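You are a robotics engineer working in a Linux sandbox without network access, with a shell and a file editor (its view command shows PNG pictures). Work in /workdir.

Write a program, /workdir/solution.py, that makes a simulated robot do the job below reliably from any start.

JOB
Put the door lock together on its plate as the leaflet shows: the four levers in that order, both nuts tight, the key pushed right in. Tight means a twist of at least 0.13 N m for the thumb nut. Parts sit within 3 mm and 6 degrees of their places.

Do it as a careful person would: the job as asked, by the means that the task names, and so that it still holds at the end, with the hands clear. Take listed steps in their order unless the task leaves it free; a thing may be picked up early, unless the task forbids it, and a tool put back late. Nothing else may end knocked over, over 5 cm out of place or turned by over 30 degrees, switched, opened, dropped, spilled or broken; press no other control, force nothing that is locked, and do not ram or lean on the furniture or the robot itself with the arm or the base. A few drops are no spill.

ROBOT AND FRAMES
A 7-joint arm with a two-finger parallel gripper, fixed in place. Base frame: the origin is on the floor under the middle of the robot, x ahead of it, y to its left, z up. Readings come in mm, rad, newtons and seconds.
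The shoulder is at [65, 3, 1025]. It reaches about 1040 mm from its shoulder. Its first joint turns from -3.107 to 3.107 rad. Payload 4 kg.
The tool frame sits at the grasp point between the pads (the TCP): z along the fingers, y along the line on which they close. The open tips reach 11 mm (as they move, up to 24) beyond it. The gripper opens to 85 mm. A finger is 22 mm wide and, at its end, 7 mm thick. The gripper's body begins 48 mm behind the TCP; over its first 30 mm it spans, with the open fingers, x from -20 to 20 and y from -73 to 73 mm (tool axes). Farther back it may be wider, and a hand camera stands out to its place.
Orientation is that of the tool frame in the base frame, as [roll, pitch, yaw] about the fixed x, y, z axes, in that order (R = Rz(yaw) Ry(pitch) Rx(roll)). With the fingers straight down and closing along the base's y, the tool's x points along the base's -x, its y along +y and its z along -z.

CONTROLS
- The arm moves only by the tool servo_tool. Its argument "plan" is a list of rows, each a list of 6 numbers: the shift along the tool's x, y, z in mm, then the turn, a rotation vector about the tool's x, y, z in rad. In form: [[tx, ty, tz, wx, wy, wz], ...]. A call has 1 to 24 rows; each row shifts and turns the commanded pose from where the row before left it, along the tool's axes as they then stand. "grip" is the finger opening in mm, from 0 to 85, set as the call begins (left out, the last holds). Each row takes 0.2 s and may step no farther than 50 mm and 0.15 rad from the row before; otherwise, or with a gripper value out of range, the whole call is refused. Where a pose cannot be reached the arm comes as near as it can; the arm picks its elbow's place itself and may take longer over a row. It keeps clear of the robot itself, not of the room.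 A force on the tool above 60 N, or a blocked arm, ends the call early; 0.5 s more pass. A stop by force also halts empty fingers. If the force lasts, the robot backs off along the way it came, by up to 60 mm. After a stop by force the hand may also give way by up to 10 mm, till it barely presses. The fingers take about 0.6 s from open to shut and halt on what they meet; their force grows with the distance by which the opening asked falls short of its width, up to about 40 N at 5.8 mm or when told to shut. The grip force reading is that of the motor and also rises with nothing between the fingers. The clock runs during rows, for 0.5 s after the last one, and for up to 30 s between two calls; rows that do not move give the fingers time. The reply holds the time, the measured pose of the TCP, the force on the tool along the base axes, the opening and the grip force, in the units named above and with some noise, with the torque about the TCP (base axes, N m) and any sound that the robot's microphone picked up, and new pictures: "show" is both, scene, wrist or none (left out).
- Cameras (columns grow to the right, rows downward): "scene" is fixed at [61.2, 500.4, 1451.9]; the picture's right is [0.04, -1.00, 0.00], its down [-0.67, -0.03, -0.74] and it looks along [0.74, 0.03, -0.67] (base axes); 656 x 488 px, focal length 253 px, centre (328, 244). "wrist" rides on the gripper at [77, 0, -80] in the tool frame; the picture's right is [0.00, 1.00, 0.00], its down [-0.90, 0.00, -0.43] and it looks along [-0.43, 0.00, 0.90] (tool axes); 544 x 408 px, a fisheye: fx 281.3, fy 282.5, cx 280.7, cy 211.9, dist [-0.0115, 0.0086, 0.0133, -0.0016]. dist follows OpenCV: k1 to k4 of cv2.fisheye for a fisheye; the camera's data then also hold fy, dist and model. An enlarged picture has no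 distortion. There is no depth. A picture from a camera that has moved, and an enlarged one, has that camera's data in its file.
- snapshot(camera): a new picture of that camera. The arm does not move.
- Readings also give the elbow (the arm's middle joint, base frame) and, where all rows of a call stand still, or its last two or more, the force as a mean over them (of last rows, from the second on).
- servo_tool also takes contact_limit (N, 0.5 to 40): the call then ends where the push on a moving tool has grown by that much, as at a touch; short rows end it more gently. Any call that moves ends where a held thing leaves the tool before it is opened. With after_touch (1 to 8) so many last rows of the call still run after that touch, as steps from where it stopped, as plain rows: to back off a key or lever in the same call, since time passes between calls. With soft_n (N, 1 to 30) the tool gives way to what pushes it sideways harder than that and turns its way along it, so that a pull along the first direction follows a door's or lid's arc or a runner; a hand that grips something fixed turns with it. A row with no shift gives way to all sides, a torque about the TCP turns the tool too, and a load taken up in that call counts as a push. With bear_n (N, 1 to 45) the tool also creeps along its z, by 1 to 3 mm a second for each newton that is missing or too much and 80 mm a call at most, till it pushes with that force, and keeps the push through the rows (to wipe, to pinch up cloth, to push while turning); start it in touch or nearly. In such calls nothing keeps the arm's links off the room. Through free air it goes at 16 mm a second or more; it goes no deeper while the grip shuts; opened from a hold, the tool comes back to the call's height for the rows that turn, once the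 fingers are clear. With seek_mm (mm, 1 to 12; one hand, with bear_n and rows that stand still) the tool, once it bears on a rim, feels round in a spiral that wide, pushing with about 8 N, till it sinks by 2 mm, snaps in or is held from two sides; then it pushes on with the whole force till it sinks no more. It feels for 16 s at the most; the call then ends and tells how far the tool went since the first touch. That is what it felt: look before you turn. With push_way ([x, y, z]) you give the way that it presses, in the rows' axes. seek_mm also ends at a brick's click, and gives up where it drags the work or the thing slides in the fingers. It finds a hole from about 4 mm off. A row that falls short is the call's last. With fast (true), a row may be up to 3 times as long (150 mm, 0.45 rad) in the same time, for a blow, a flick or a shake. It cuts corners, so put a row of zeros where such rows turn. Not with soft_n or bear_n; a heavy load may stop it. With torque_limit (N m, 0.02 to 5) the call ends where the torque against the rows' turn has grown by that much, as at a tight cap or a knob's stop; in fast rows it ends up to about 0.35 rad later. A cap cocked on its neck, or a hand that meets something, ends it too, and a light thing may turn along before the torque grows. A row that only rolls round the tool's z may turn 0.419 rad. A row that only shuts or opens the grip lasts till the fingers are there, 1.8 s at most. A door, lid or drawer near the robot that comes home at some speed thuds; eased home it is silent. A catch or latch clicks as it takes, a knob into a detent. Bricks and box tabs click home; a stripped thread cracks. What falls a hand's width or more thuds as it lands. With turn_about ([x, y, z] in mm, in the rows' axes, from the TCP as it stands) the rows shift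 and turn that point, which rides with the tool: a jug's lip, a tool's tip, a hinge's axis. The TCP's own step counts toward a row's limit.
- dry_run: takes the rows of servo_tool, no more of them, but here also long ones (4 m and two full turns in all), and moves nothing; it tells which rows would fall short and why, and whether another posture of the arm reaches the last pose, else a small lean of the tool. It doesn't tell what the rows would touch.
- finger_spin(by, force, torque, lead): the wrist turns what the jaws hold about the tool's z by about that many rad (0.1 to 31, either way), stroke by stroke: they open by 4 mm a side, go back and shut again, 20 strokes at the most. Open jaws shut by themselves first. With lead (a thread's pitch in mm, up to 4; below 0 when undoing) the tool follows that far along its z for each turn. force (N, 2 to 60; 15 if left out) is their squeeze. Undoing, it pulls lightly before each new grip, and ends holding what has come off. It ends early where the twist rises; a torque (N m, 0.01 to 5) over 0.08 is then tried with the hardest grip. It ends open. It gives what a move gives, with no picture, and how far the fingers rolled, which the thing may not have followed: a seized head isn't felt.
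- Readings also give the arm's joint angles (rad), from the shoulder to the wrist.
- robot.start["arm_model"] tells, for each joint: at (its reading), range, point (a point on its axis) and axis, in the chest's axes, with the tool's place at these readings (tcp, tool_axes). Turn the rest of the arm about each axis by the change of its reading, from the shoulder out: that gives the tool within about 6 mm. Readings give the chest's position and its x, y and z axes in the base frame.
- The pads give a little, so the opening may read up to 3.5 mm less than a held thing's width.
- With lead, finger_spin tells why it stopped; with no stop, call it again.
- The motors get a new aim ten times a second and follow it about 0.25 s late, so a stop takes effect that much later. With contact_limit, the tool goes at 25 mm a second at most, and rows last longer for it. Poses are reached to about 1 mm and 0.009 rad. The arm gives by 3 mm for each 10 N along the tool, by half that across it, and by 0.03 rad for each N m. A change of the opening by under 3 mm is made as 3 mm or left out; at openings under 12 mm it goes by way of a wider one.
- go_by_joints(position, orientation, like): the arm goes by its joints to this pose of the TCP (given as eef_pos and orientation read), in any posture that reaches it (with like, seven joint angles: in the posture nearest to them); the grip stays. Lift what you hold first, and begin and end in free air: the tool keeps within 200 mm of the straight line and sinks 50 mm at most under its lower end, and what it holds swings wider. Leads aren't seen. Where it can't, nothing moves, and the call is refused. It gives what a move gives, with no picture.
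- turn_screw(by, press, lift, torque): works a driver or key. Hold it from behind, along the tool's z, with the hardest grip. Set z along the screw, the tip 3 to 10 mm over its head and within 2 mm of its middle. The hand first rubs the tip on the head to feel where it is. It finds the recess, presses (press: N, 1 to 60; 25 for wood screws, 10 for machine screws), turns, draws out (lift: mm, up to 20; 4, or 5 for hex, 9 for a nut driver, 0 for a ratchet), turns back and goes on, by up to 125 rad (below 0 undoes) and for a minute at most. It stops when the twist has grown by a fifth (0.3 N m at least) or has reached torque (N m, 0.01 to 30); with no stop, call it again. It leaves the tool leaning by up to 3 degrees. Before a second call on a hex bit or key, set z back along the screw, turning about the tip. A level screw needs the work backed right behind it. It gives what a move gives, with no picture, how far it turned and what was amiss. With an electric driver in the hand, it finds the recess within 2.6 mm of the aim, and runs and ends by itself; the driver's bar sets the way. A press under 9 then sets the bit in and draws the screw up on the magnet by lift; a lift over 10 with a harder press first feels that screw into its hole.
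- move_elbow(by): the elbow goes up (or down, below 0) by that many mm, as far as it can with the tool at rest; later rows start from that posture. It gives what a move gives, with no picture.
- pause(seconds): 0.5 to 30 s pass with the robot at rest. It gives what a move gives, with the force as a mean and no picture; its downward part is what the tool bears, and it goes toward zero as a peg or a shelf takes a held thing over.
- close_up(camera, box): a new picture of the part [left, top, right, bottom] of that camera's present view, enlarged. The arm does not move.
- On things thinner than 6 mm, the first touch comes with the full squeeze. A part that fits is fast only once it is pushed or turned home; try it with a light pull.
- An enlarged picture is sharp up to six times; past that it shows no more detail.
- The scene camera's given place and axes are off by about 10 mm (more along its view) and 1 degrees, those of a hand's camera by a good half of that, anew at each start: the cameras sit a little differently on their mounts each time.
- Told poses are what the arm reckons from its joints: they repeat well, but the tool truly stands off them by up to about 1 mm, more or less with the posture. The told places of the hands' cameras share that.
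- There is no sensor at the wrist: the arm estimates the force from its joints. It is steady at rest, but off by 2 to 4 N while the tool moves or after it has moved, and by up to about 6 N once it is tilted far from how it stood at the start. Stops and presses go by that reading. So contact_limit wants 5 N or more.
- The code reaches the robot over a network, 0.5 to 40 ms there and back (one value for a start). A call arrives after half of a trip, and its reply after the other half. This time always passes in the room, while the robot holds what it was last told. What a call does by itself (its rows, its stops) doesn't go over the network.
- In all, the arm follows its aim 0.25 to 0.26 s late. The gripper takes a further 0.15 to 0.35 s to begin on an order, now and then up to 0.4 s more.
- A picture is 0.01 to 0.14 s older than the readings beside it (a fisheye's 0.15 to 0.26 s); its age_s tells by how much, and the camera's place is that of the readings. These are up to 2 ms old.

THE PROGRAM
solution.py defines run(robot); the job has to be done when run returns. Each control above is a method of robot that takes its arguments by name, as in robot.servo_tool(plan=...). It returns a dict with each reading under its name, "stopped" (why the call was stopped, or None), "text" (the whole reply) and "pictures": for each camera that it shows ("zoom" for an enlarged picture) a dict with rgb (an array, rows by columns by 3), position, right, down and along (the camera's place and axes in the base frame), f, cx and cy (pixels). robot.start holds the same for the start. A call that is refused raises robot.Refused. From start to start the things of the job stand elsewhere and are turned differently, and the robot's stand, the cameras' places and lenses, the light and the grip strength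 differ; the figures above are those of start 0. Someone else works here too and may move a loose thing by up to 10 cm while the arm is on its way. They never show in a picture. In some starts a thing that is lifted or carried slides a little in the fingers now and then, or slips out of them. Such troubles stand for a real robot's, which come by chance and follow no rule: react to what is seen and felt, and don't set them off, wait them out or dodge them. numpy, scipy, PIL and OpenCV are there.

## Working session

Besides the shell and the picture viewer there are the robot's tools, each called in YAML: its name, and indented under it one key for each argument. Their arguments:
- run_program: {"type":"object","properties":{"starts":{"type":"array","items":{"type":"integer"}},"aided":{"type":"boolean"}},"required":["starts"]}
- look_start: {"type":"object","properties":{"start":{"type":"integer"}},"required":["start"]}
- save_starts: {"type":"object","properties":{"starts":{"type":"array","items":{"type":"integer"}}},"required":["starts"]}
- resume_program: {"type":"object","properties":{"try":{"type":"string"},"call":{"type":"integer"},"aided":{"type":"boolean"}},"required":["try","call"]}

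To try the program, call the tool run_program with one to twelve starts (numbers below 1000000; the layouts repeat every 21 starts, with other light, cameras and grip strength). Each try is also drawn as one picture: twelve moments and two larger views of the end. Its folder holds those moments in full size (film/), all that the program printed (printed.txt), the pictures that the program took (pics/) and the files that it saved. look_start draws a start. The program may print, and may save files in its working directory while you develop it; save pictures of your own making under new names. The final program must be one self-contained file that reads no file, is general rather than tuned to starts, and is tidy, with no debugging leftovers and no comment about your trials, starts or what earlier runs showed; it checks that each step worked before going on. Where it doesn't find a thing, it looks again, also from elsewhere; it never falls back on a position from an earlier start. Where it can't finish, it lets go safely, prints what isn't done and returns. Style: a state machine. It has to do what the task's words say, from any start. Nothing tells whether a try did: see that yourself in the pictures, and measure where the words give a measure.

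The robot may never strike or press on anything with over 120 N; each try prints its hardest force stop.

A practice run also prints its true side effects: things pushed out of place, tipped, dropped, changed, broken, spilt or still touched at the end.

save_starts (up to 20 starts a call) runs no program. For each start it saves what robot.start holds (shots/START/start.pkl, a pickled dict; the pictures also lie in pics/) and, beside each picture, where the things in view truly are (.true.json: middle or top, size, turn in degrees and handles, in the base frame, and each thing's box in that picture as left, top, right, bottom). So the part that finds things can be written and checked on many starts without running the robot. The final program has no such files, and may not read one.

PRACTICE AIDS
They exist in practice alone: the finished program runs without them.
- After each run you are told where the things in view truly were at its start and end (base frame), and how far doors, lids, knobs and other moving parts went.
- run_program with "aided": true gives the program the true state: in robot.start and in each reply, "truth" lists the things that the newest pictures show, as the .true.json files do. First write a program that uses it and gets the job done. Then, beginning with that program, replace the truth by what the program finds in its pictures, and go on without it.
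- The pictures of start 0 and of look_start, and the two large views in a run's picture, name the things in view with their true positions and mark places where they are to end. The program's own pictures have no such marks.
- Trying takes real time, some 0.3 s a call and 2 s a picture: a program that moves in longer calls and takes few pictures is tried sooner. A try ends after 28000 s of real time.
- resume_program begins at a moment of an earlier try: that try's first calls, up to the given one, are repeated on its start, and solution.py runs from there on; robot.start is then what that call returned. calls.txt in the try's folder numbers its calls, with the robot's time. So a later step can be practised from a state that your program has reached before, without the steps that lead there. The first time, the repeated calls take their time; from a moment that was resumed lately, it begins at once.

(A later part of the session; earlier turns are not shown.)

```bash
cd /workdir; cat > dev/lib0.py <<'E'
import numpy as np, pickle, cv2
from scipy.spatial.transform import Rotation as Rot
v = np.array([1, 1, 0]) / 2 ** .5
u = np.array([1, -1, 0]) / 2 ** .5
z = np.array([0, 0, 1.])
def Rdown(yaw):
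    c, s = np.cos(yaw), np.sin(yaw)
    return np.array([[c, s, 0], [s, -c, 0], [0, 0, -1.]])
def project(p, X):
    d = np.atleast_2d(X) - p['position']
    c = np.c_[d @ p['right'], d @ p['down'], d @ p['along']]
    if p.get('model') == 'fisheye':
        r = np.hypot(c[:, 0], c[:, 1]); th = np.arctan2(r, c[:, 2]); k = p['dist']
        td = th * (1 + k[0] * th ** 2 + k[1] * th ** 4 + k[2] * th ** 6 + k[3] * th ** 8)
        s = td / np.maximum(r, 1e-9)
        return np.c_[p['f'] * c[:, 0] * s + p['cx'], p['fy'] * c[:, 1] * s + p['cy']]
    return np.c_[p['f'] * c[:, 0] / c[:, 2] + p['cx'], p['f'] * c[:, 1] / c[:, 2] + p['cy']]
class A:
    def __init__(s, robot):
        s.r = robot; s.last = robot.start
        s.p = np.array(s.last['eef_pos'], float); s.R = Rot.from_euler('xyz', s.last['orientation']).as_matrix()
    def rows(s, p, R, step=45, rs=0.14):
        d = np.asarray(p, float) - s.p
        w = Rot.from_matrix(s.R.T @ R).as_rotvec()
        n = int(max(1, np.ceil(np.linalg.norm(d) / step), np.ceil(np.linalg.norm(w) / rs)))
        out = []
        for i in range(n):
            Ri = s.R @ Rot.from_rotvec(w * i / n).as_matrix()
            out.append([float(x) for x in np.r_[Ri.T @ d / n, w / n]])
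        return out
    def go(s, p, R=None, step=45, **kw):
        R = s.R if R is None else R
        rows = s.rows(p, R, step)
        for i in range(0, len(rows), 24):
            s.last = s.r.servo_tool(plan=rows[i:i + 24], **kw)
        s.p = np.array(p, float); s.R = R
        e = np.array(s.last['eef_pos']) - p
        er = Rot.from_matrix(Rot.from_euler('xyz', s.last['orientation']).as_matrix() @ R.T).as_rotvec()
        print('go', np.round(p, 1), 'err', e.round(1), er.round(3), s.last['stopped'], s.last['joint angles'], s.last['contact_force'])
        return s.last
    def save(s, name, p):
        cv2.imwrite(name + '.png', p['rgb'][:, :, ::-1])
        pickle.dump((p, {k: v for k, v in s.last.items() if k != 'pictures'}), open(name + '.pkl', 'wb'))
    def snap(s, name):
        s.w = s.r.snapshot(camera='wrist')['pictures']['wrist']; s.save(name, s.w); return s.w
    def zoom(s, name, X, h):
        c = project(s.w, X)[0]
        r = s.r.close_up(camera='wrist', box=[int(c[0] - h), int(c[1] - h), int(c[0] + h), int(c[1] + h)])
        p = r['pictures']['zoom']; s.save(name, p)
        print(name, r['text'], {a: b for a, b in p.items() if a != 'rgb'}, list(r))
        return p
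E
cat dev/lib0.py - > solution.py <<'E'
def run(robot):
    a = A(robot)
    T = dict(plate=(520, 415, 760), bolt=(299, 403, 746), blued=(276, 453, 749), black=(343, 510, 749), brass=(377, 548, 749),  copper=(448, 591, 749), 
             sleeve=(434, 316, 753), cover=(678, 290, 765), key=(628, 168, 775), nut=(431, 243, 748))
    R = Rdown(np.radians(135))
    for name, t in T.items():
        t = np.array(t, float)
        for k, off in enumerate([0, 90]):
            p = t - R[:, 0] * (77 - off) + z * 110
            if name == 'copper': p += z * 40
            a.go(p, R)
            a.snap(f'{name}_w{k}')
            h = dict(plate=110, bolt=90, cover=90, sleeve=45, nut=45).get(name, 65)
            a.zoom(f'{name}{k}', t, h)
E
```

```text
(no output)
```

run_program:
  starts: [0]
  aided: true

```text
start 0: the program crashed; ended at 3 s after 3 calls; force stops 0; side effects: none; picture: runs/006_start0/film.png
truly, at the start (base frame, mm): lock bolt middle [299.0, 403.0, 746.0], turned 16.0 degrees; brass lever middle [377.0, 548.0, 749.0], turned -45.0 degrees; blued lever middle [276.0, 453.0, 749.0], turned -50.0 degrees; copper lever middle [448.0, 591.0, 749.0], turned -49.0 degrees; black lever middle [343.0, 510.0, 749.0], turned -41.0 degrees; spacer sleeve middle [338.0, 341.0, 751.0], turned 68.0 degrees; spacer sleeve middle [434.0, 316.0, 753.0], turned -1.0 degrees; lock cover middle [678.0, 290.0, 752.0], turned -131.0 degrees; door key middle [628.0, 168.0, 775.0], turned -45.0 degrees; thumb nut middle [431.0, 243.0, 748.0], turned 147.0 degrees; thumb nut middle [544.0, 201.0, 748.0], turned 33.0 degrees; green drawer middle [733.0, 108.0, 784.0], turned -45.0 degrees
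truly, at the end (base frame, mm): lock bolt middle [299.0, 403.0, 746.0], turned 16.0 degrees; brass lever middle [377.0, 548.0, 749.0], turned -45.0 degrees; blued lever middle [276.0, 453.0, 749.0], turned -50.0 degrees; copper lever middle [448.0, 591.0, 749.0], turned -49.0 degrees; black lever middle [343.0, 510.0, 749.0], turned -41.0 degrees; spacer sleeve middle [338.0, 341.0, 751.0], turned 68.0 degrees; spacer sleeve middle [434.0, 316.0, 753.0], turned -1.0 degrees; lock cover middle [678.0, 290.0, 752.0], turned -131.0 degrees; door key middle [628.0, 168.0, 775.0], turned -45.0 degrees; thumb nut middle [431.0, 243.0, 748.0], turned 147.0 degrees; thumb nut middle [544.0, 201.0, 748.0], turned 33.0 degrees; green drawer middle [733.0, 108.0, 784.0], turned -45.0 degrees; leaflet middle [638.0, 553.0, 995.0], turned -45.0 degrees; teal drawer middle [811.0, 186.0, 784.0], turned -45.0 degrees; blue drawer middle [832.0, 9.0, 784.0], turned -45.0 degrees; cream drawer middle [910.0, 87.0, 784.0], turned -45.0 degrees
go [574.4 360.6 870. ] err [-28.8 -82.   42.3] [ 0.001 -0.004  0.176] None [3.061, -1.164, 1.618, 1.312, 1.168, 1.627, 1.297] [-0.7, 0.9, -0.6]
Traceback (most recent call last):
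  File "solution.py", line 65, in run
    a.zoom(f'{name}{k}', t, h)
    ~~~~~~^^^^^^^^^^^^^^^^^^^^
  File "solution.py", line 48, in zoom
    r = s.r.close_up(camera='wrist', box=[int(c[0] - h), int(c[1] - h), int(c[0] + h), int(c[1] + h)])
Refused: -43 is not a number from 0 to 408
```

```bash
cd /workdir; cat >> dev/lib0.py <<'E'
class Kin:
    def __init__(s, start):
        m = start['arm_model']
        s.at = np.array(m['at']); s.pt = np.array(m['point'], float) + start['chest position']; s.ax = np.array(m['axis'], float)
        s.ax /= np.linalg.norm(s.ax, axis=1)[:, None]
        s.tcp = np.array(m['tcp'], float) + start['chest position']; s.Rt = np.array(m['tool_axes'], float).T
        s.lim = np.array(m['range'])
    def fk(s, q):
        R = np.eye(3); t = np.zeros(3); pts = []; axs = []
        for i in range(7):
            pts.append(R @ s.pt[i] + t); axs.append(R @ s.ax[i])
            Ri = Rot.from_rotvec(s.ax[i] * (q[i] - s.at[i])).as_matrix()
            t = t + R @ (s.pt[i] - Ri @ s.pt[i]); R = R @ Ri
        return R @ s.tcp + t, R @ s.Rt, np.array(pts), np.array(axs)
    def ik(s, p, Rg, q0):
        q = np.array(q0, float); free = [0, 1, 3, 4, 5, 6]
        for _ in range(60):
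            t, R, pts, axs = s.fk(q)
            e = np.r_[(p - t) / 300, Rot.from_matrix(Rg @ R.T).as_rotvec()]
            if np.linalg.norm(e) < 1e-4: break
            J = np.r_[np.cross(axs, t - pts).T / 300, axs.T][:, free]
            dq = np.linalg.solve(J.T @ J + 1e-3 * np.eye(6), J.T @ e)
            q[free] += dq * min(1, 0.5 / np.abs(dq).max())
        return q, np.linalg.norm(e)
    def natural(s, p, R):
        j1 = np.arctan2(p[1], p[0] - 60)
        yaw = np.arctan2(R[1, 0], R[0, 0])
        j7 = (yaw - j1 + np.pi) % (2 * np.pi) - np.pi
        return s.ik(np.asarray(p, float), R, [j1, 0.7, 0, 1.5, 0, 0.9, j7])
E
python3 - <<'E'
exec(open('/workdir/dev/lib0.py').read())
for s in (0,2,5):
    d=pickle.load(open(f'/workdir/shots/{s}/start.pkl','rb'))
    k=Kin(d)
    for yaw in (135,45,-45,180):
        print(s,yaw,k.natural([574,360,870],Rdown(np.radians(yaw))))
print(k.fk(np.zeros(7)))
E
cat dev/lib0.py - > solution.py <<'E'
def run(robot):
    a = A(robot); kin = Kin(robot.start)
    T = dict(plate=(520, 415, 760), bolt=(299, 403, 746), blued=(276, 453, 749), black=(343, 510, 749), brass=(377, 548, 749),  copper=(448, 591, 749), 
             sleeve=(434, 316, 753), cover=(678, 290, 765), key=(628, 168, 775), nut=(431, 243, 748))
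    R = Rdown(np.radians(135))
    p = np.array([420, 300, 1000.])
    q, e = kin.natural(p, R)
    r = robot.go_by_joints(position=list(p), orientation=list(Rot.from_matrix(R).as_euler('xyz')), like=list(q))
    print(q, r['text'])
    a.p, a.R = p, R
    a.snap('over')
    for name, t in T.items():
        t = np.array(t, float)
        for k, off in enumerate([0, 90]):
            p = t - R[:, 0] * (77 - off) + z * 110
            if name == 'copper': p += z * 40
            a.go(p, R)
            a.snap(f'{name}_w{k}')
            h = dict(plate=80, bolt=80, cover=80, sleeve=45, nut=45).get(name, 65)
            a.zoom(f'{name}{k}', t, h)
E
```

```text
0 135 (array([ 6.08754507e-01,  9.05636179e-01,  0.00000000e+00,  1.00521115e+00,
       -4.94412638e-06,  1.23078399e+00,  1.74726052e+00]), np.float64(1.3272353237924718e-05))
0 45 (array([ 6.08748439e-01,  9.05566024e-01,  0.00000000e+00,  1.00535966e+00,
       -3.92625275e-06,  1.23070517e+00,  1.76469921e-01]), np.float64(1.3253811378420375e-05))
0 -45 (array([ 6.08790580e-01,  9.05556084e-01,  0.00000000e+00,  1.00538070e+00,
       -3.40522418e-06,  1.23069503e+00, -1.39436872e+00]), np.float64(1.325103090722403e-05))
0 180 (array([ 6.08776832e-01,  9.05645738e-01,  0.00000000e+00,  1.00519092e+00,
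       -4.89443194e-06,  1.23079525e+00,  2.53263634e+00]), np.float64(1.3274803927604627e-05))
2 135 (array([6.08846402e-01, 9.06514436e-01, 0.00000000e+00, 1.00404594e+00,
       8.32040514e-06, 1.23108005e+00, 1.74722252e+00]), np.float64(1.342181767638747e-05))
2 45 (array([6.08840839e-01, 9.06244808e-01, 0.00000000e+00, 1.00461686e+00,
       8.70323366e-06, 1.23077869e+00, 1.76431610e-01]), np.float64(1.3349818004962498e-05))
2 -45 (array([ 6.09002670e-01,  9.06236149e-01,  0.00000000e+00,  1.00463519e+00,
        8.82113025e-06,  1.23076935e+00, -1.39452658e+00]), np.float64(1.3346961175989656e-05))
2 180 (array([6.08928454e-01, 9.06565958e-01, 0.00000000e+00, 1.00393684e+00,
       8.30007022e-06, 1.23113780e+00, 2.53253865e+00]), np.float64(1.3435337192058317e-05))
5 135 (array([ 6.08654103e-01,  9.05687367e-01,  0.00000000e+00,  1.00528579e+00,
       -1.34209386e-04,  1.23060453e+00,  1.74744302e+00]), np.float64(1.327039724857575e-05))
5 45 (array([ 6.08729691e-01,  9.05972964e-01,  0.00000000e+00,  1.00468107e+00,
       -1.34158220e-04,  1.23092366e+00,  1.76571048e-01]), np.float64(1.3345960673069964e-05))
5 -45 (array([ 6.08558326e-01,  9.06098305e-01,  0.00000000e+00,  1.00441566e+00,
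       -1.34184643e-04,  1.23106371e+00, -1.39405393e+00]), np.float64(1.3380035042681846e-05))
5 180 (array([ 6.08552744e-01,  9.05690873e-01,  0.00000000e+00,  1.00527837e+00,
       -1.34233203e-04,  1.23060844e+00,  2.53294255e+00]), np.float64(1.3271717956647474e-05))
(array([5.99311119e+01, 1.33819908e+00, 2.06930980e+03]), array([[-1.00000008e+00,  3.05165738e-06,  5.67932943e-06],
       [-3.25180894e-06, -1.00000013e+00, -2.69923000e-05],
       [ 5.62924098e-06, -2.69523153e-05,  1.00000020e+00]]), array([[ 5.99000000e+01,  1.00000000e-01,  8.96300000e+02],
       [ 5.99286410e+01, -5.25996079e+00,  1.02470000e+03],
       [ 5.99042555e+01, -1.16636833e+01,  1.23509347e+03],
       [ 5.99169183e+01, -5.25914389e+00,  1.44548499e+03],
       [ 5.99575603e+01,  1.09407365e+00,  1.65389700e+03],
       [ 5.99365928e+01,  1.29342163e+00,  1.75980970e+03],
       [ 5.98871123e+01,  1.41303617e+00,  1.92730979e+03]]), array([[ 0.00000000e+00,  0.00000000e+00,  1.00000000e+00],
       [-7.50249865e-05,  9.99999997e-01,  0.00000000e+00],
       [ 8.85096402e-06, -6.17905984e-06, -1.00000000e+00],
       [-7.81161711e-05,  9.99999994e-01, -7.28393013e-05],
       [-1.67305661e-05, -1.87008808e-07, -1.00000000e+00],
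       [-5.57707323e-05,  9.99999998e-01, -1.74867210e-05],
       [-5.67932826e-06,  2.69922945e-05, -1.00000000e+00]]))
```

run_program:
  starts: [0]
  aided: true

```text
start 0: the program ran to its end; ended at 38 s after 62 calls; force stops 0; side effects: none; picture: runs/007_start0/film.png
truly, at the start (base frame, mm): lock bolt middle [299.0, 403.0, 746.0], turned 16.0 degrees; brass lever middle [377.0, 548.0, 749.0], turned -45.0 degrees; blued lever middle [276.0, 453.0, 749.0], turned -50.0 degrees; copper lever middle [448.0, 591.0, 749.0], turned -49.0 degrees; black lever middle [343.0, 510.0, 749.0], turned -41.0 degrees; spacer sleeve middle [338.0, 341.0, 751.0], turned 68.0 degrees; spacer sleeve middle [434.0, 316.0, 753.0], turned -1.0 degrees; lock cover middle [678.0, 290.0, 752.0], turned -131.0 degrees; door key middle [628.0, 168.0, 775.0], turned -45.0 degrees; thumb nut middle [431.0, 243.0, 748.0], turned 147.0 degrees; thumb nut middle [544.0, 201.0, 748.0], turned 33.0 degrees; green drawer middle [733.0, 108.0, 784.0], turned -45.0 degrees
truly, at the end (base frame, mm): lock bolt middle [299.0, 403.0, 746.0], turned 16.0 degrees; brass lever middle [377.0, 548.0, 749.0], turned -45.0 degrees; blued lever middle [276.0, 453.0, 749.0], turned -50.0 degrees; copper lever middle [448.0, 591.0, 749.0], turned -49.0 degrees; black lever middle [343.0, 510.0, 749.0], turned -41.0 degrees; spacer sleeve middle [338.0, 341.0, 751.0], turned 68.0 degrees; spacer sleeve middle [434.0, 316.0, 753.0], turned -1.0 degrees; lock cover middle [678.0, 290.0, 752.0], turned -131.0 degrees; door key middle [628.0, 168.0, 775.0], turned -45.0 degrees; thumb nut middle [431.0, 243.0, 748.0], turned 147.0 degrees; thumb nut middle [544.0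, 201.0, 748.0], turned 33.0 degrees; green drawer middle [733.0, 108.0, 784.0], turned -45.0 degrees; leaflet middle [641.0, 557.0, 995.0], turned -46.0 degrees; teal drawer middle [811.0, 186.0, 784.0], turned -45.0 degrees
063, 0.026, 0.649, -0.021, 1.428, 1.909] [-1.8, 1.3, -1.6]
cover1 3.20 times; it has an f, cx and cy of its own {'position': array([616.3, 354.4, 955.5]), 'right': array([7.077e-01, 7.065e-01, 4.000e-04]), 'down': array([ 0.6365, -0.638 ,  0.4335]), 'along': array([ 0.3065, -0.3065, -0.9012]), 'f': 900.0, 'cx': 281.5, 'cy': 285.8, 'age_s': 0.216} ['stopped', 'text', '3.20 times; it has an f, cx and cy of its own', 'truth', 'pictures']
go [682.4 113.6 885. ] err [ 0.7  1.  -0.1] [-0.002 -0.001 -0.   ] None [0.188, 0.908, 0.019, 0.949, -0.014, 1.283, 2.183] [-1.1, 2.4, 0.5]
key0 3.17 times; it has an f, cx and cy of its own {'position': array([629.6, 169. , 965.7]), 'right': array([7.081e-01, 7.061e-01, 1.000e-04]), 'down': array([ 0.6363, -0.6382,  0.4334]), 'along': array([ 0.3061, -0.3068, -0.9012]), 'f': 891.3, 'cx': 286.7, 'cy': 745.5, 'age_s': 0.198} ['stopped', 'text', '3.17 times; it has an f, cx and cy of its own', 'truth', 'pictures']
go [618.8 177.2 885. ] err [0.6 0.8 0. ] [-0.003 -0.004 -0.002] None [0.328, 0.787, 0.038, 1.199, -0.024, 1.152, 2.063] [-1.3, 1.7, -0.7]
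key1 4.02 times; it has an f, cx and cy of its own {'position': array([565.9, 233.3, 965.4]), 'right': array([0.709 , 0.7052, 0.0013]), 'down': array([ 0.6344, -0.6387,  0.4356]), 'along': array([ 0.308 , -0.308 , -0.9001]), 'f': 1131.7, 'cx': 283.5, 'cy': 284.2, 'age_s': 0.193} ['stopped', 'text', '4.02 times; it has an f, cx and cy of its own', 'truth', 'pictures']
go [485.4 188.6 858. ] err [ 1.5  0.6 -0.7] [-0.001 -0.002 -0.002] None [0.417, 0.585, 0.002, 1.714, 0.0, 0.843, 1.941] [-0.5, 1.6, -0.9]
nut0 4.71 times; it has an f, cx and cy of its own {'position': array([433.6, 244. , 937.9]), 'right': array([7.087e-01, 7.055e-01, 1.000e-04]), 'down': array([ 0.636 , -0.6389,  0.4328]), 'along': array([ 0.3054, -0.3065, -0.9015]), 'f': 1325.0, 'cx': 297.9, 'cy': 944.5, 'age_s': 0.21} ['stopped', 'text', '4.71 times; it has an f, cx and cy of its own', 'truth', 'pictures']
go [421.8 252.2 858. ] err [ 1.3  0.6 -0.2] [-0.002 -0.003 -0.002] None [0.62, 0.539, 0.016, 1.801, -0.005, 0.801, 1.752] [-1.7, 1.3, -0.8]
nut1 5.93 times; it has an f, cx and cy of its own {'position': array([369.6, 307.9, 938.3]), 'right': array([7.086e-01, 7.056e-01, 4.000e-04]), 'down': array([ 0.6353, -0.6384,  0.4346]), 'along': array([ 0.3069, -0.3077, -0.9006]), 'f': 1667.4, 'cx': 294.7, 'cy': 295.9, 'age_s': 0.205} ['stopped', 'text', '5.93 times; it has an f, cx and cy of its own', 'truth', 'pictures']
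```

```bash
cd /workdir; grep ^go runs/007_start0/printed.txt; cat > dev/tile.py <<'E'
import sys, cv2, numpy as np
out=sys.argv[1]; cols=int(sys.argv[2]); ims=[cv2.imread(f) for f in sys.argv[3:]]
W=max(i.shape[1] for i in ims); H=max(i.shape[0] for i in ims)
ims=[cv2.copyMakeBorder(i,0,H-i.shape[0],0,W-i.shape[1],cv2.BORDER_CONSTANT) for i in ims]
while len(ims)%cols: ims.append(np.zeros_like(ims[0]))
cv2.imwrite(out,np.vstack([np.hstack(ims[i:i+cols]) for i in range(0,len(ims),cols)]))
E
cd runs/007_start0; python3 ../../dev/tile.py ../../dev/t1.png 3 over.png plate_w0.png plate_w1.png plate0.png plate1.png bolt0.png bolt1.png cover0.png cover1.png;  python3 ../../dev/tile.py ../../dev/t2.png 4 blued0.png black0.png brass0.png copper0.png  sleeve0.png sleeve1.png nut0.png nut1.png key0.png key1.png copper1.png copper_w1.png
```

```text
go [574.4 360.6 870. ] err [-0.   0.3  1.2] [ 0.003  0.    -0.001] None [0.618, 0.906, 0.024, 1.002, -0.023, 1.234, 1.758] [-0.1, 2.4, -0.5]
go [510.8 424.2 870. ] err [ 0.5 -0.2  1.4] [-0.    -0.003 -0.003] None [0.777, 0.881, 0.054, 1.054, -0.042, 1.208, 1.625] [-0.7, 1.7, 1.7]
go [353.4 348.6 856. ] err [-0.3  0.3  1.2] [ 0.006 -0.003 -0.002] None [0.895, 0.56, 0.042, 1.761, -0.033, 0.813, 1.515] [0.5, 1.1, -0.5]
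go [289.8 412.2 856. ] err [-0.2 -0.3  0.9] [-0.002 -0.001 -0.003] None [1.08, 0.593, 0.03, 1.698, -0.019, 0.852, 1.309] [-0.1, 0.3, -0.8]
go [330.4 398.6 859. ] err [-0.7  0.1  0. ] [ 0. -0. -0.] None [0.986, 0.607, 0.021, 1.66, -0.014, 0.874, 1.395] [1.0, 2.4, -2.3]
go [266.8 462.2 859. ] err [ 1.7 -0.5  0.8] [-0.     0.    -0.002] None [1.166, 0.653, 0.035, 1.566, -0.028, 0.923, 1.234] [0.6, 2.6, 0.6]
go [397.4 455.6 859. ] err [-0.3  0.   0.1] [ 0. -0. -0.] None [0.953, 0.773, 0.04, 1.319, -0.031, 1.049, 1.447] [-2.4, 2.2, -1.2]
go [333.8 519.2 859. ] err [-0.2 -0.4 -0.6] [-0.004 -0.003 -0.001] None [1.103, 0.82, 0.037, 1.227, -0.024, 1.098, 1.286] [-0.8, 1.5, 0.9]
go [431.4 493.6 859. ] err [-0.3 -0.1 -0.1] [-0.001  0.001 -0.   ] None [0.942, 0.892, 0.044, 1.073, -0.037, 1.18, 1.454] [-0.5, 1.0, -0.9]
go [367.8 557.2 859. ] err [-0.2 -0.1 -0.3] [-0.005 -0.002 -0.002] None [1.082, 0.941, 0.04, 0.965, -0.03, 1.237, 1.306] [0.7, 0.4, -1.0]
go [502.4 536.6 899. ] err [-0.2 -0.3  1.4] [0.003 0.    0.002] None [0.883, 1.127, 0.024, 0.429, -0.024, 1.583, 1.485] [-1.1, -0.3, 1.4]
go [438.8 600.2 899. ] err [ 0.4 -0.6  0.1] [-0.  0. -0.] None [1.007, 1.251, 0.03, 0.152, -0.028, 1.738, 1.354] [-2.6, 2.0, -0.7]
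go [488.4 261.6 863. ] err [ 0.6  0.9 -0.9] [-0.002 -0.001 -0.   ] None [0.565, 0.642, 0.031, 1.576, -0.021, 0.923, 1.827] [-1.0, 0.5, -0.5]
go [424.8 325.2 863. ] err [1.3 0.  0.3] [-0.  0. -0.] None [0.735, 0.616, 0.016, 1.625, -0.012, 0.901, 1.642] [-0.5, 2.0, 2.2]
go [732.4 235.6 875. ] err [ 1.1 -0.3 -0.2] [-0.001  0.001 -0.   ] None [0.339, 1.264, 0.037, 0.204, -0.035, 1.676, 2.026] [-0.7, 2.7, -1.1]
go [668.8 299.2 875. ] err [0.9 0.7 0.5] [-0.    -0.003 -0.   ] None [0.463, 1.063, 0.026, 0.649, -0.021, 1.428, 1.909] [-1.8, 1.3, -1.6]
go [682.4 113.6 885. ] err [ 0.7  1.  -0.1] [-0.002 -0.001 -0.   ] None [0.188, 0.908, 0.019, 0.949, -0.014, 1.283, 2.183] [-1.1, 2.4, 0.5]
go [618.8 177.2 885. ] err [0.6 0.8 0. ] [-0.003 -0.004 -0.002] None [0.328, 0.787, 0.038, 1.199, -0.024, 1.152, 2.063] [-1.3, 1.7, -0.7]
go [485.4 188.6 858. ] err [ 1.5  0.6 -0.7] [-0.001 -0.002 -0.002] None [0.417, 0.585, 0.002, 1.714, 0.0, 0.843, 1.941] [-0.5, 1.6, -0.9]
go [421.8 252.2 858. ] err [ 1.3  0.6 -0.2] [-0.002 -0.003 -0.002] None [0.62, 0.539, 0.016, 1.801, -0.005, 0.801, 1.752] [-1.7, 1.3, -0.8]
```

View /workdir/dev/t1.png

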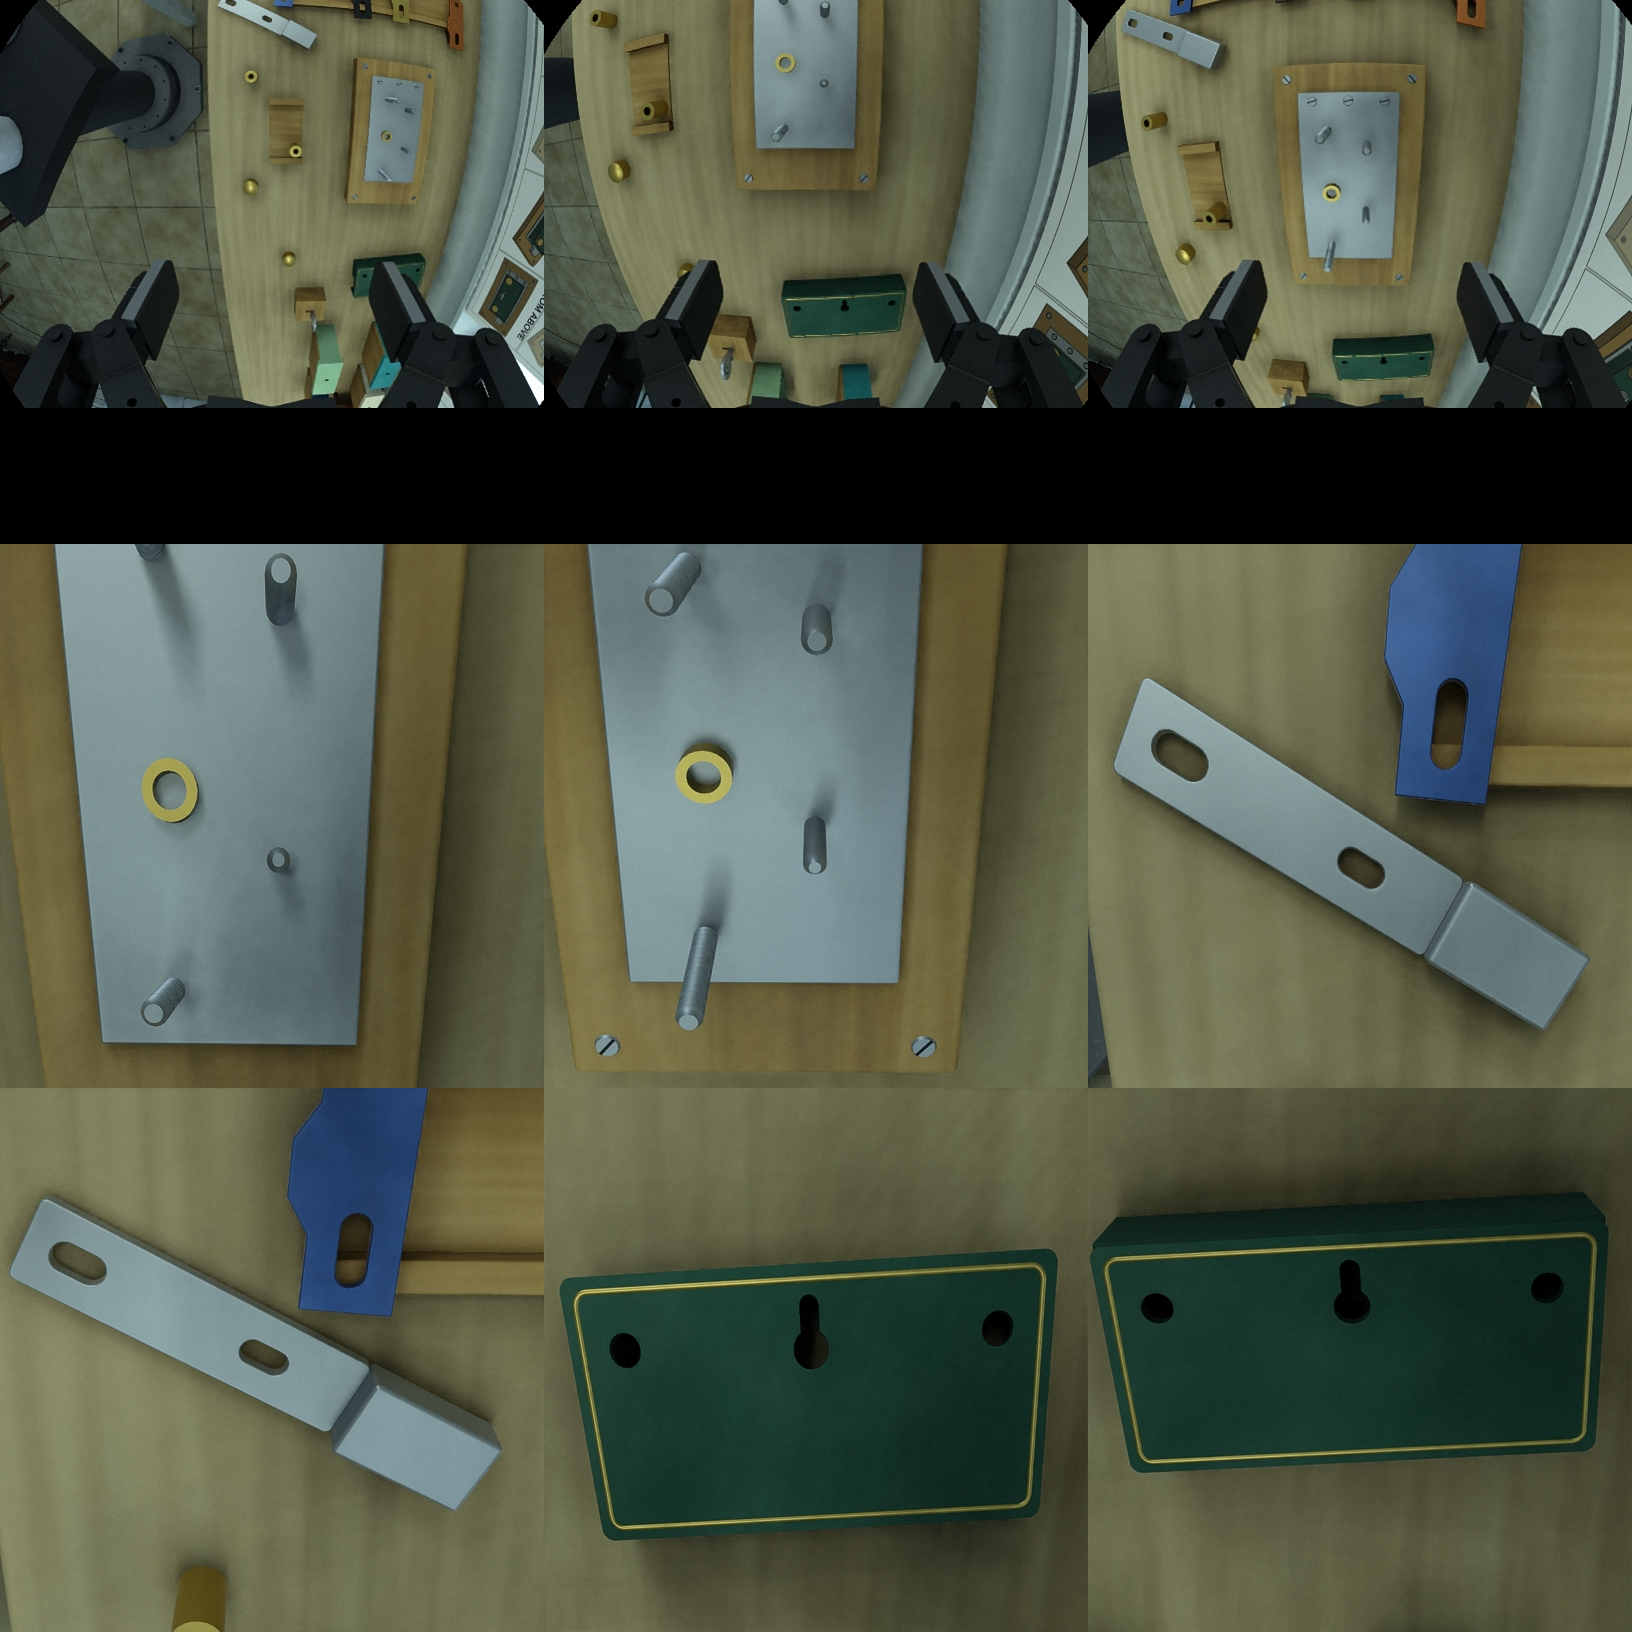

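View /workdir/dev/t2.png

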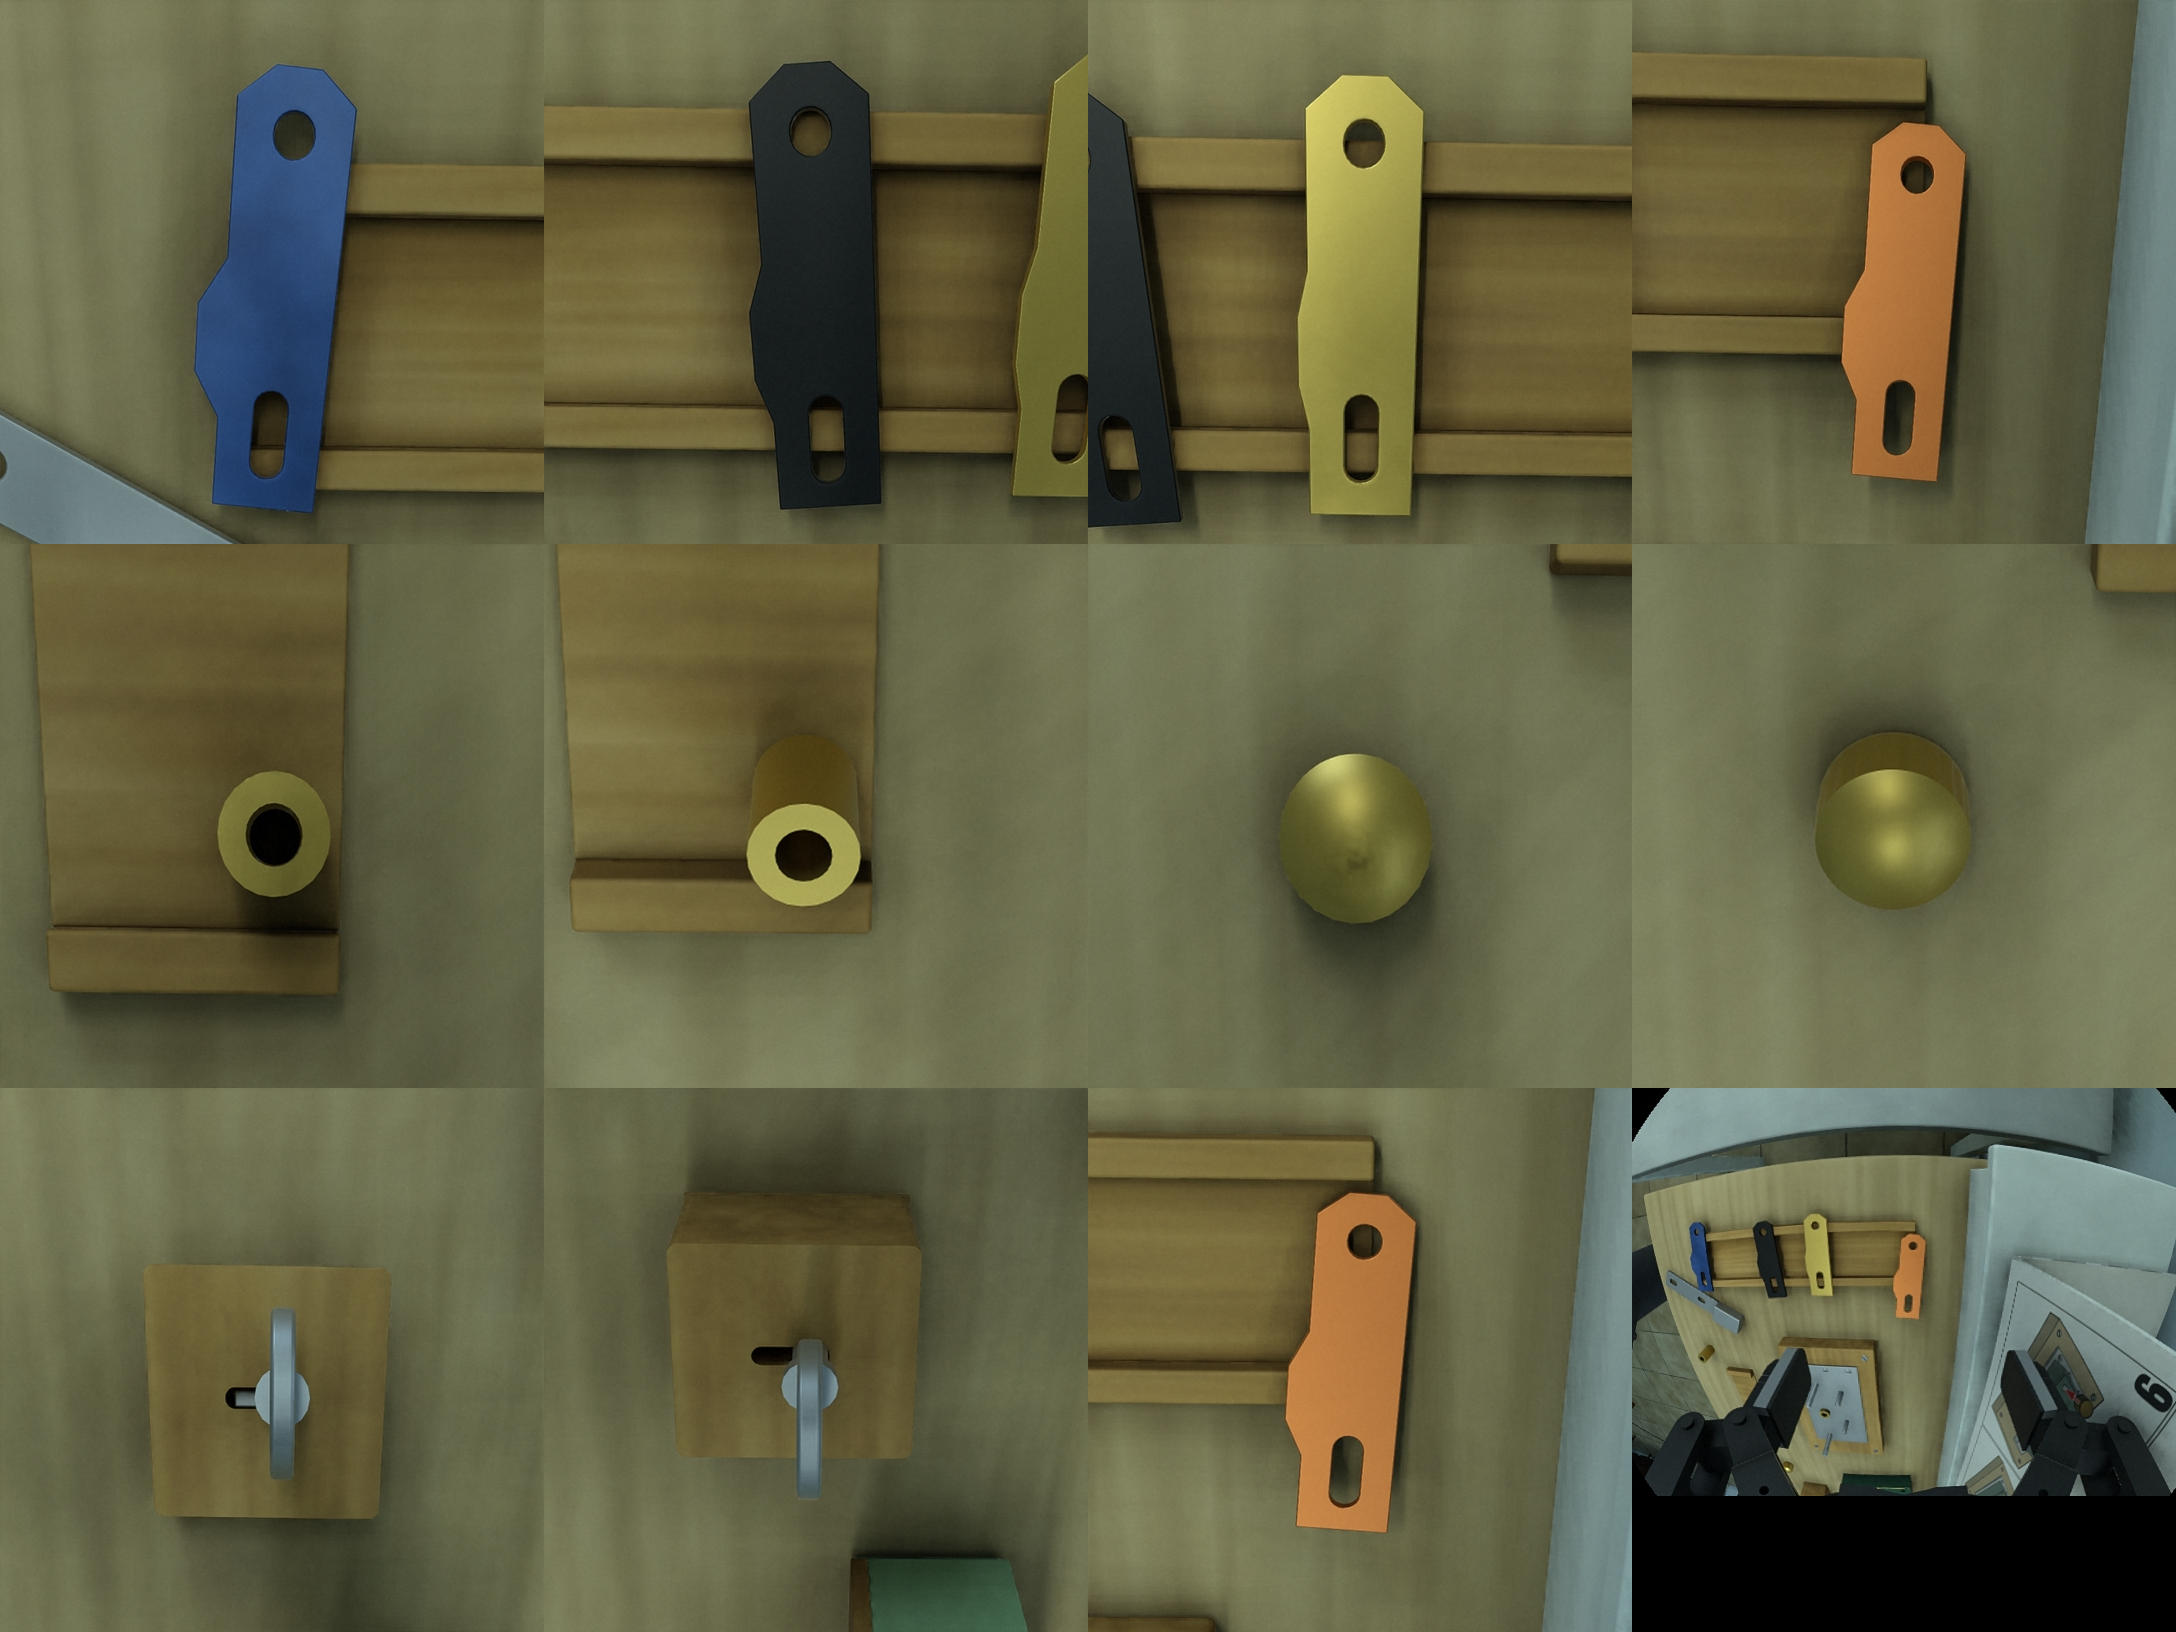

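```bash
cd /workdir; cat >> dev/lib0.py <<'E'
def begin(robot, p, R):
    a = A(robot); a.kin = Kin(robot.start)
    q, e = a.kin.natural(np.array(p, float), R)
    a.last = robot.go_by_joints(position=[float(x) for x in p], orientation=list(Rot.from_matrix(R).as_euler('xyz')), like=list(q))
    a.p, a.R = np.array(p, float), R
    return a
def zoomall(a, name, pts, cam='wrist', pic=None):
    pic = pic or a.w
    c = project(pic, pts); H, W = pic['rgb'].shape[:2]
    lo = np.maximum(c.min(0) - 3, 0); hi = np.minimum(c.max(0) + 3, [W, H])
    r = a.r.close_up(camera=cam, box=[int(lo[0]), int(lo[1]), int(hi[0]), int(hi[1])])
    p = r['pictures']['zoom']; a.save(name, p); print(name, r['text'], p['rgb'].shape, lo, hi)
    return p
E
cat dev/lib0.py - > solution.py <<'E'
def run(robot):
    R = Rdown(np.radians(135))
    a = begin(robot, [400, 330, 1000.], R)
    P = np.array([516, 408, 760.])
    corners = np.array([P + u * i * 92 + v * j * 55 + z * k for i in (-1, 1) for j in (-1, 1) for k in (-10, 20)])
    n = 0
    for yaw, off, h, tx, ty in [(135, 0, 150, 0, 0), (135, 0, 90, 0, 0), (135, -30, 120, 0, 15), (180, 0, 150, 0, 0), (200, 0, 120, 0, 15), (135, 0, 120, 15, 0), (90, -20, 170, 0, 0), (45, -40, 190, 0, 0), (0, 0, 170, 0, 0), (-45, 0, 150, 0, 0), (-45, 0, 90, 0, 0), (-45, 0, 110, -15, 0), (-90, 0, 130, 0, 0), (-45, 0, 130, 0, -10)]:
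        R = Rdown(np.radians(yaw)) @ Rot.from_euler('xy', [tx, ty], degrees=True).as_matrix()
        p = P - R[:, 2] * h + R[:, 0] * off
        a.go(p, R)
        a.go(p, R)
        a.snap(f'cal_w{n}'); zoomall(a, f'cal{n}', corners); n += 1
    R = Rdown(np.radians(0))
    a.go([400, 330, 1000], R)
    a.go([290, 480, 1130], R)
    for yaw, g in [(0, 85), (45, 85), (90, 85), (90, 30), (135, 30), (180, 30)]:
        a.go(a.p, Rdown(np.radians(yaw)), grip=g)
        s = robot.snapshot(camera='scene')['pictures']['scene']
        zoomall(a, f'hand{yaw}_{g}', np.array([a.p + [i * 90, j * 110, k] for i in (-1, 1) for j in (-1, 1) for k in (-20, 190)]), 'scene', s)
    R = Rdown(np.radians(135))
    a.go([480, 260, 1000], R)
    a.go([495, 225, 790], R)
    for d in [(0, 0, 0), (0, 0, 0), (1, 0, 0), (1, 0, 0), (0.3, 0, 0), (0.3, 0, 0), (0, 0.5, 0), (0, -2, 0), (0, 0, -5), (0, 0, -5), (0, 0, 10), (10, 0, 0), (0, 0, 0), (-10, 0, 0), (0, 0, 0)]:
        a.go(a.p + d)
    for g in (85, 60, 35, 22, 0):
        a.go([500, 270, 790], Rdown(np.radians(45)), grip=g)
        r = robot.servo_tool(plan=[[0, 0, 0, 0, 0, 0]] * 4)
        print(r['eef_pos'], r['contact_force'], r['grip_width'])
        r = robot.servo_tool(plan=[[0, 0, 2, 0, 0, 0]] * 22, contact_limit=6)
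        print(g, r['text'])
        r = robot.servo_tool(plan=[[0, 0, 0, 0, 0, 0]] * 3)
        print(r['eef_pos'], r['contact_force'])
        for i in range(4):
            r = robot.servo_tool(plan=[[0, 0, -0.5, 0, 0, 0]])
            print(r['eef_pos'], r['contact_force'])
        a.p = np.array(r['eef_pos'])
        a.go(a.p + [0, 0, 20])
E
```

```text
(no output)
```

run_program:
  starts: [0]
  aided: true

```text
start 0: the program ran to its end; ended at 127 s after 139 calls; force stops 0; side effects: none; picture: runs/008_start0/film.png
truly, at the start (base frame, mm): lock bolt middle [299.0, 403.0, 746.0], turned 16.0 degrees; brass lever middle [377.0, 548.0, 749.0], turned -45.0 degrees; blued lever middle [276.0, 453.0, 749.0], turned -50.0 degrees; copper lever middle [448.0, 591.0, 749.0], turned -49.0 degrees; black lever middle [343.0, 510.0, 749.0], turned -41.0 degrees; spacer sleeve middle [338.0, 341.0, 751.0], turned 68.0 degrees; spacer sleeve middle [434.0, 316.0, 753.0], turned -1.0 degrees; lock cover middle [678.0, 290.0, 752.0], turned -131.0 degrees; door key middle [628.0, 168.0, 775.0], turned -45.0 degrees; thumb nut middle [431.0, 243.0, 748.0], turned 147.0 degrees; thumb nut middle [544.0, 201.0, 748.0], turned 33.0 degrees; green drawer middle [733.0, 108.0, 784.0], turned -45.0 degrees
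truly, at the end (base frame, mm): lock bolt middle [299.0, 403.0, 746.0], turned 16.0 degrees; brass lever middle [377.0, 548.0, 749.0], turned -45.0 degrees; blued lever middle [276.0, 453.0, 749.0], turned -50.0 degrees; copper lever middle [448.0, 591.0, 749.0], turned -49.0 degrees; black lever middle [343.0, 510.0, 749.0], turned -41.0 degrees; spacer sleeve middle [338.0, 341.0, 751.0], turned 68.0 degrees; spacer sleeve middle [434.0, 316.0, 753.0], turned -1.0 degrees; lock cover middle [678.0, 290.0, 752.0], turned -131.0 degrees; door key middle [628.0, 168.0, 775.0], turned -45.0 degrees; thumb nut middle [431.0, 243.0, 748.0], turned 147.0 degrees; thumb nut middle [544.0, 201.0, 748.0], turned 33.0 degrees; green drawer middle [733.0, 108.0, 784.0], turned -45.0 degrees; teal drawer middle [811.0, 186.0, 784.0], turned -45.0 degrees; leaflet middle [638.0, 553.0, 995.0], turned -45.0 degrees; blue drawer middle [832.0, 9.0, 784.0], turned -45.0 degrees; cream drawer middle [910.0, 87.0, 784.0], turned -45.0 degrees
 [0.7, 1.3, -0.4]
[499.7, 269.5, 763.0] [0.7, 1.1, -0.3]
[499.8, 269.4, 764.1] [0.8, 1.5, -1.2]
[499.8, 269.4, 764.0] [0.8, 1.6, -1.1]
[499.8, 269.1, 765.0] [0.9, 1.7, -1.4]
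go [499.8 269.1 785. ] err [ 0.   0.6 -0.6] [ 0.003 -0.001  0.001] None [0.171, 0.904, -0.654, 1.576, 0.661, 0.89, -0.283] [0.6, 1.4, -0.7]
go [500 270 790] err [0.2 0.7 0.5] [ 0.003 -0.001  0.001] None [0.171, 0.897, -0.66, 1.569, 0.653, 0.904, -0.278] [0.1, 2.2, 0.7]
[500.0, 270.6, 790.3] [0.2, 2.0, 0.7] 21.9
22 time: 111.4
eef_pos: [499.7, 270.6, 763.9]
orientation: [-3.14, -0.001, 0.786]
contact_force: [-0.9, 1.7, 0.2]
torque: [-0.19, -0.04, 0.07]
grip_width: 21.9
grip_force: 0.1
joint angles: [0.188, 0.935, -0.627, 1.581, 0.677, 0.85, -0.295]
elbow: [391.8, 55.9, 1276.9]
joints allow a turn about the tool's z of: [4.014, -3.665]
chest position: [0.1, 0.0, 1024.6]
chest axes: [[1.0, 0.0, 0.0], [0.0, 1.0, 0.0], [0.0, 0.0, 1.0]]
stopped in row 16: the force on the tool changed by as much as was asked; the commanded pose now lies on the row's line, as far along as the tool got
[499.9, 270.4, 763.9] [-0.5, 1.6, -0.4]
[499.9, 270.4, 763.9] [-0.6, 1.5, -0.5]
[500.1, 270.4, 765.0] [-1.4, 0.7, -1.2]
[500.0, 270.5, 764.9] [-1.5, 0.8, -1.1]
[499.9, 270.4, 766.0] [-2.4, 0.6, -1.3]
go [499.9 270.4 786. ] err [ 0.4 -0.6  0.4] [ 0.003 -0.001  0.001] None [0.175, 0.899, -0.648, 1.573, 0.649, 0.89, -0.274] [-1.3, 1.1, -0.5]
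go [500 270 790] err [ 0.4 -0.2 -0.5] [ 0.003 -0.001  0.001] None [0.173, 0.894, -0.649, 1.571, 0.646, 0.897, -0.271] [-1.2, 0.8, -0.1]
[500.4, 269.9, 789.5] [-1.4, 0.7, 0.0] 0.0
0 time: 122.5
eef_pos: [500.2, 270.5, 763.7]
orientation: [-3.14, -0.003, 0.786]
contact_force: [-1.2, 1.8, 0.8]
torque: [-0.19, -0.26, -0.09]
grip_width: 0.0
grip_force: 32.0
joint angles: [0.192, 0.934, -0.618, 1.583, 0.668, 0.845, -0.288]
elbow: [391.0, 56.9, 1277.9]
joints allow a turn about the tool's z of: [4.014, -3.665]
chest position: [0.1, 0.0, 1024.6]
chest axes: [[1.0, 0.0, 0.0], [0.0, 1.0, 0.0], [0.0, 0.0, 1.0]]
stopped in row 16: the force on the tool changed by as much as was asked; the commanded pose now lies on the row's line, as far along as the tool got
[500.4, 270.2, 763.7] [-0.8, 1.6, 0.1]
[500.4, 270.2, 763.7] [-0.9, 1.5, 0.3]
[500.5, 270.4, 765.1] [-1.3, 1.5, -0.1]
[500.4, 270.4, 764.9] [-1.5, 1.7, 0.0]
[500.4, 270.1, 765.7] [-1.7, 1.7, 0.1]
go [500.4 270.1 785.7] err [-0.1 -0.5  0.2] [ 0.002 -0.002  0.001] None [0.18, 0.897, -0.637, 1.574, 0.642, 0.887, -0.267] [-0.9, 2.2, 1.9]
```

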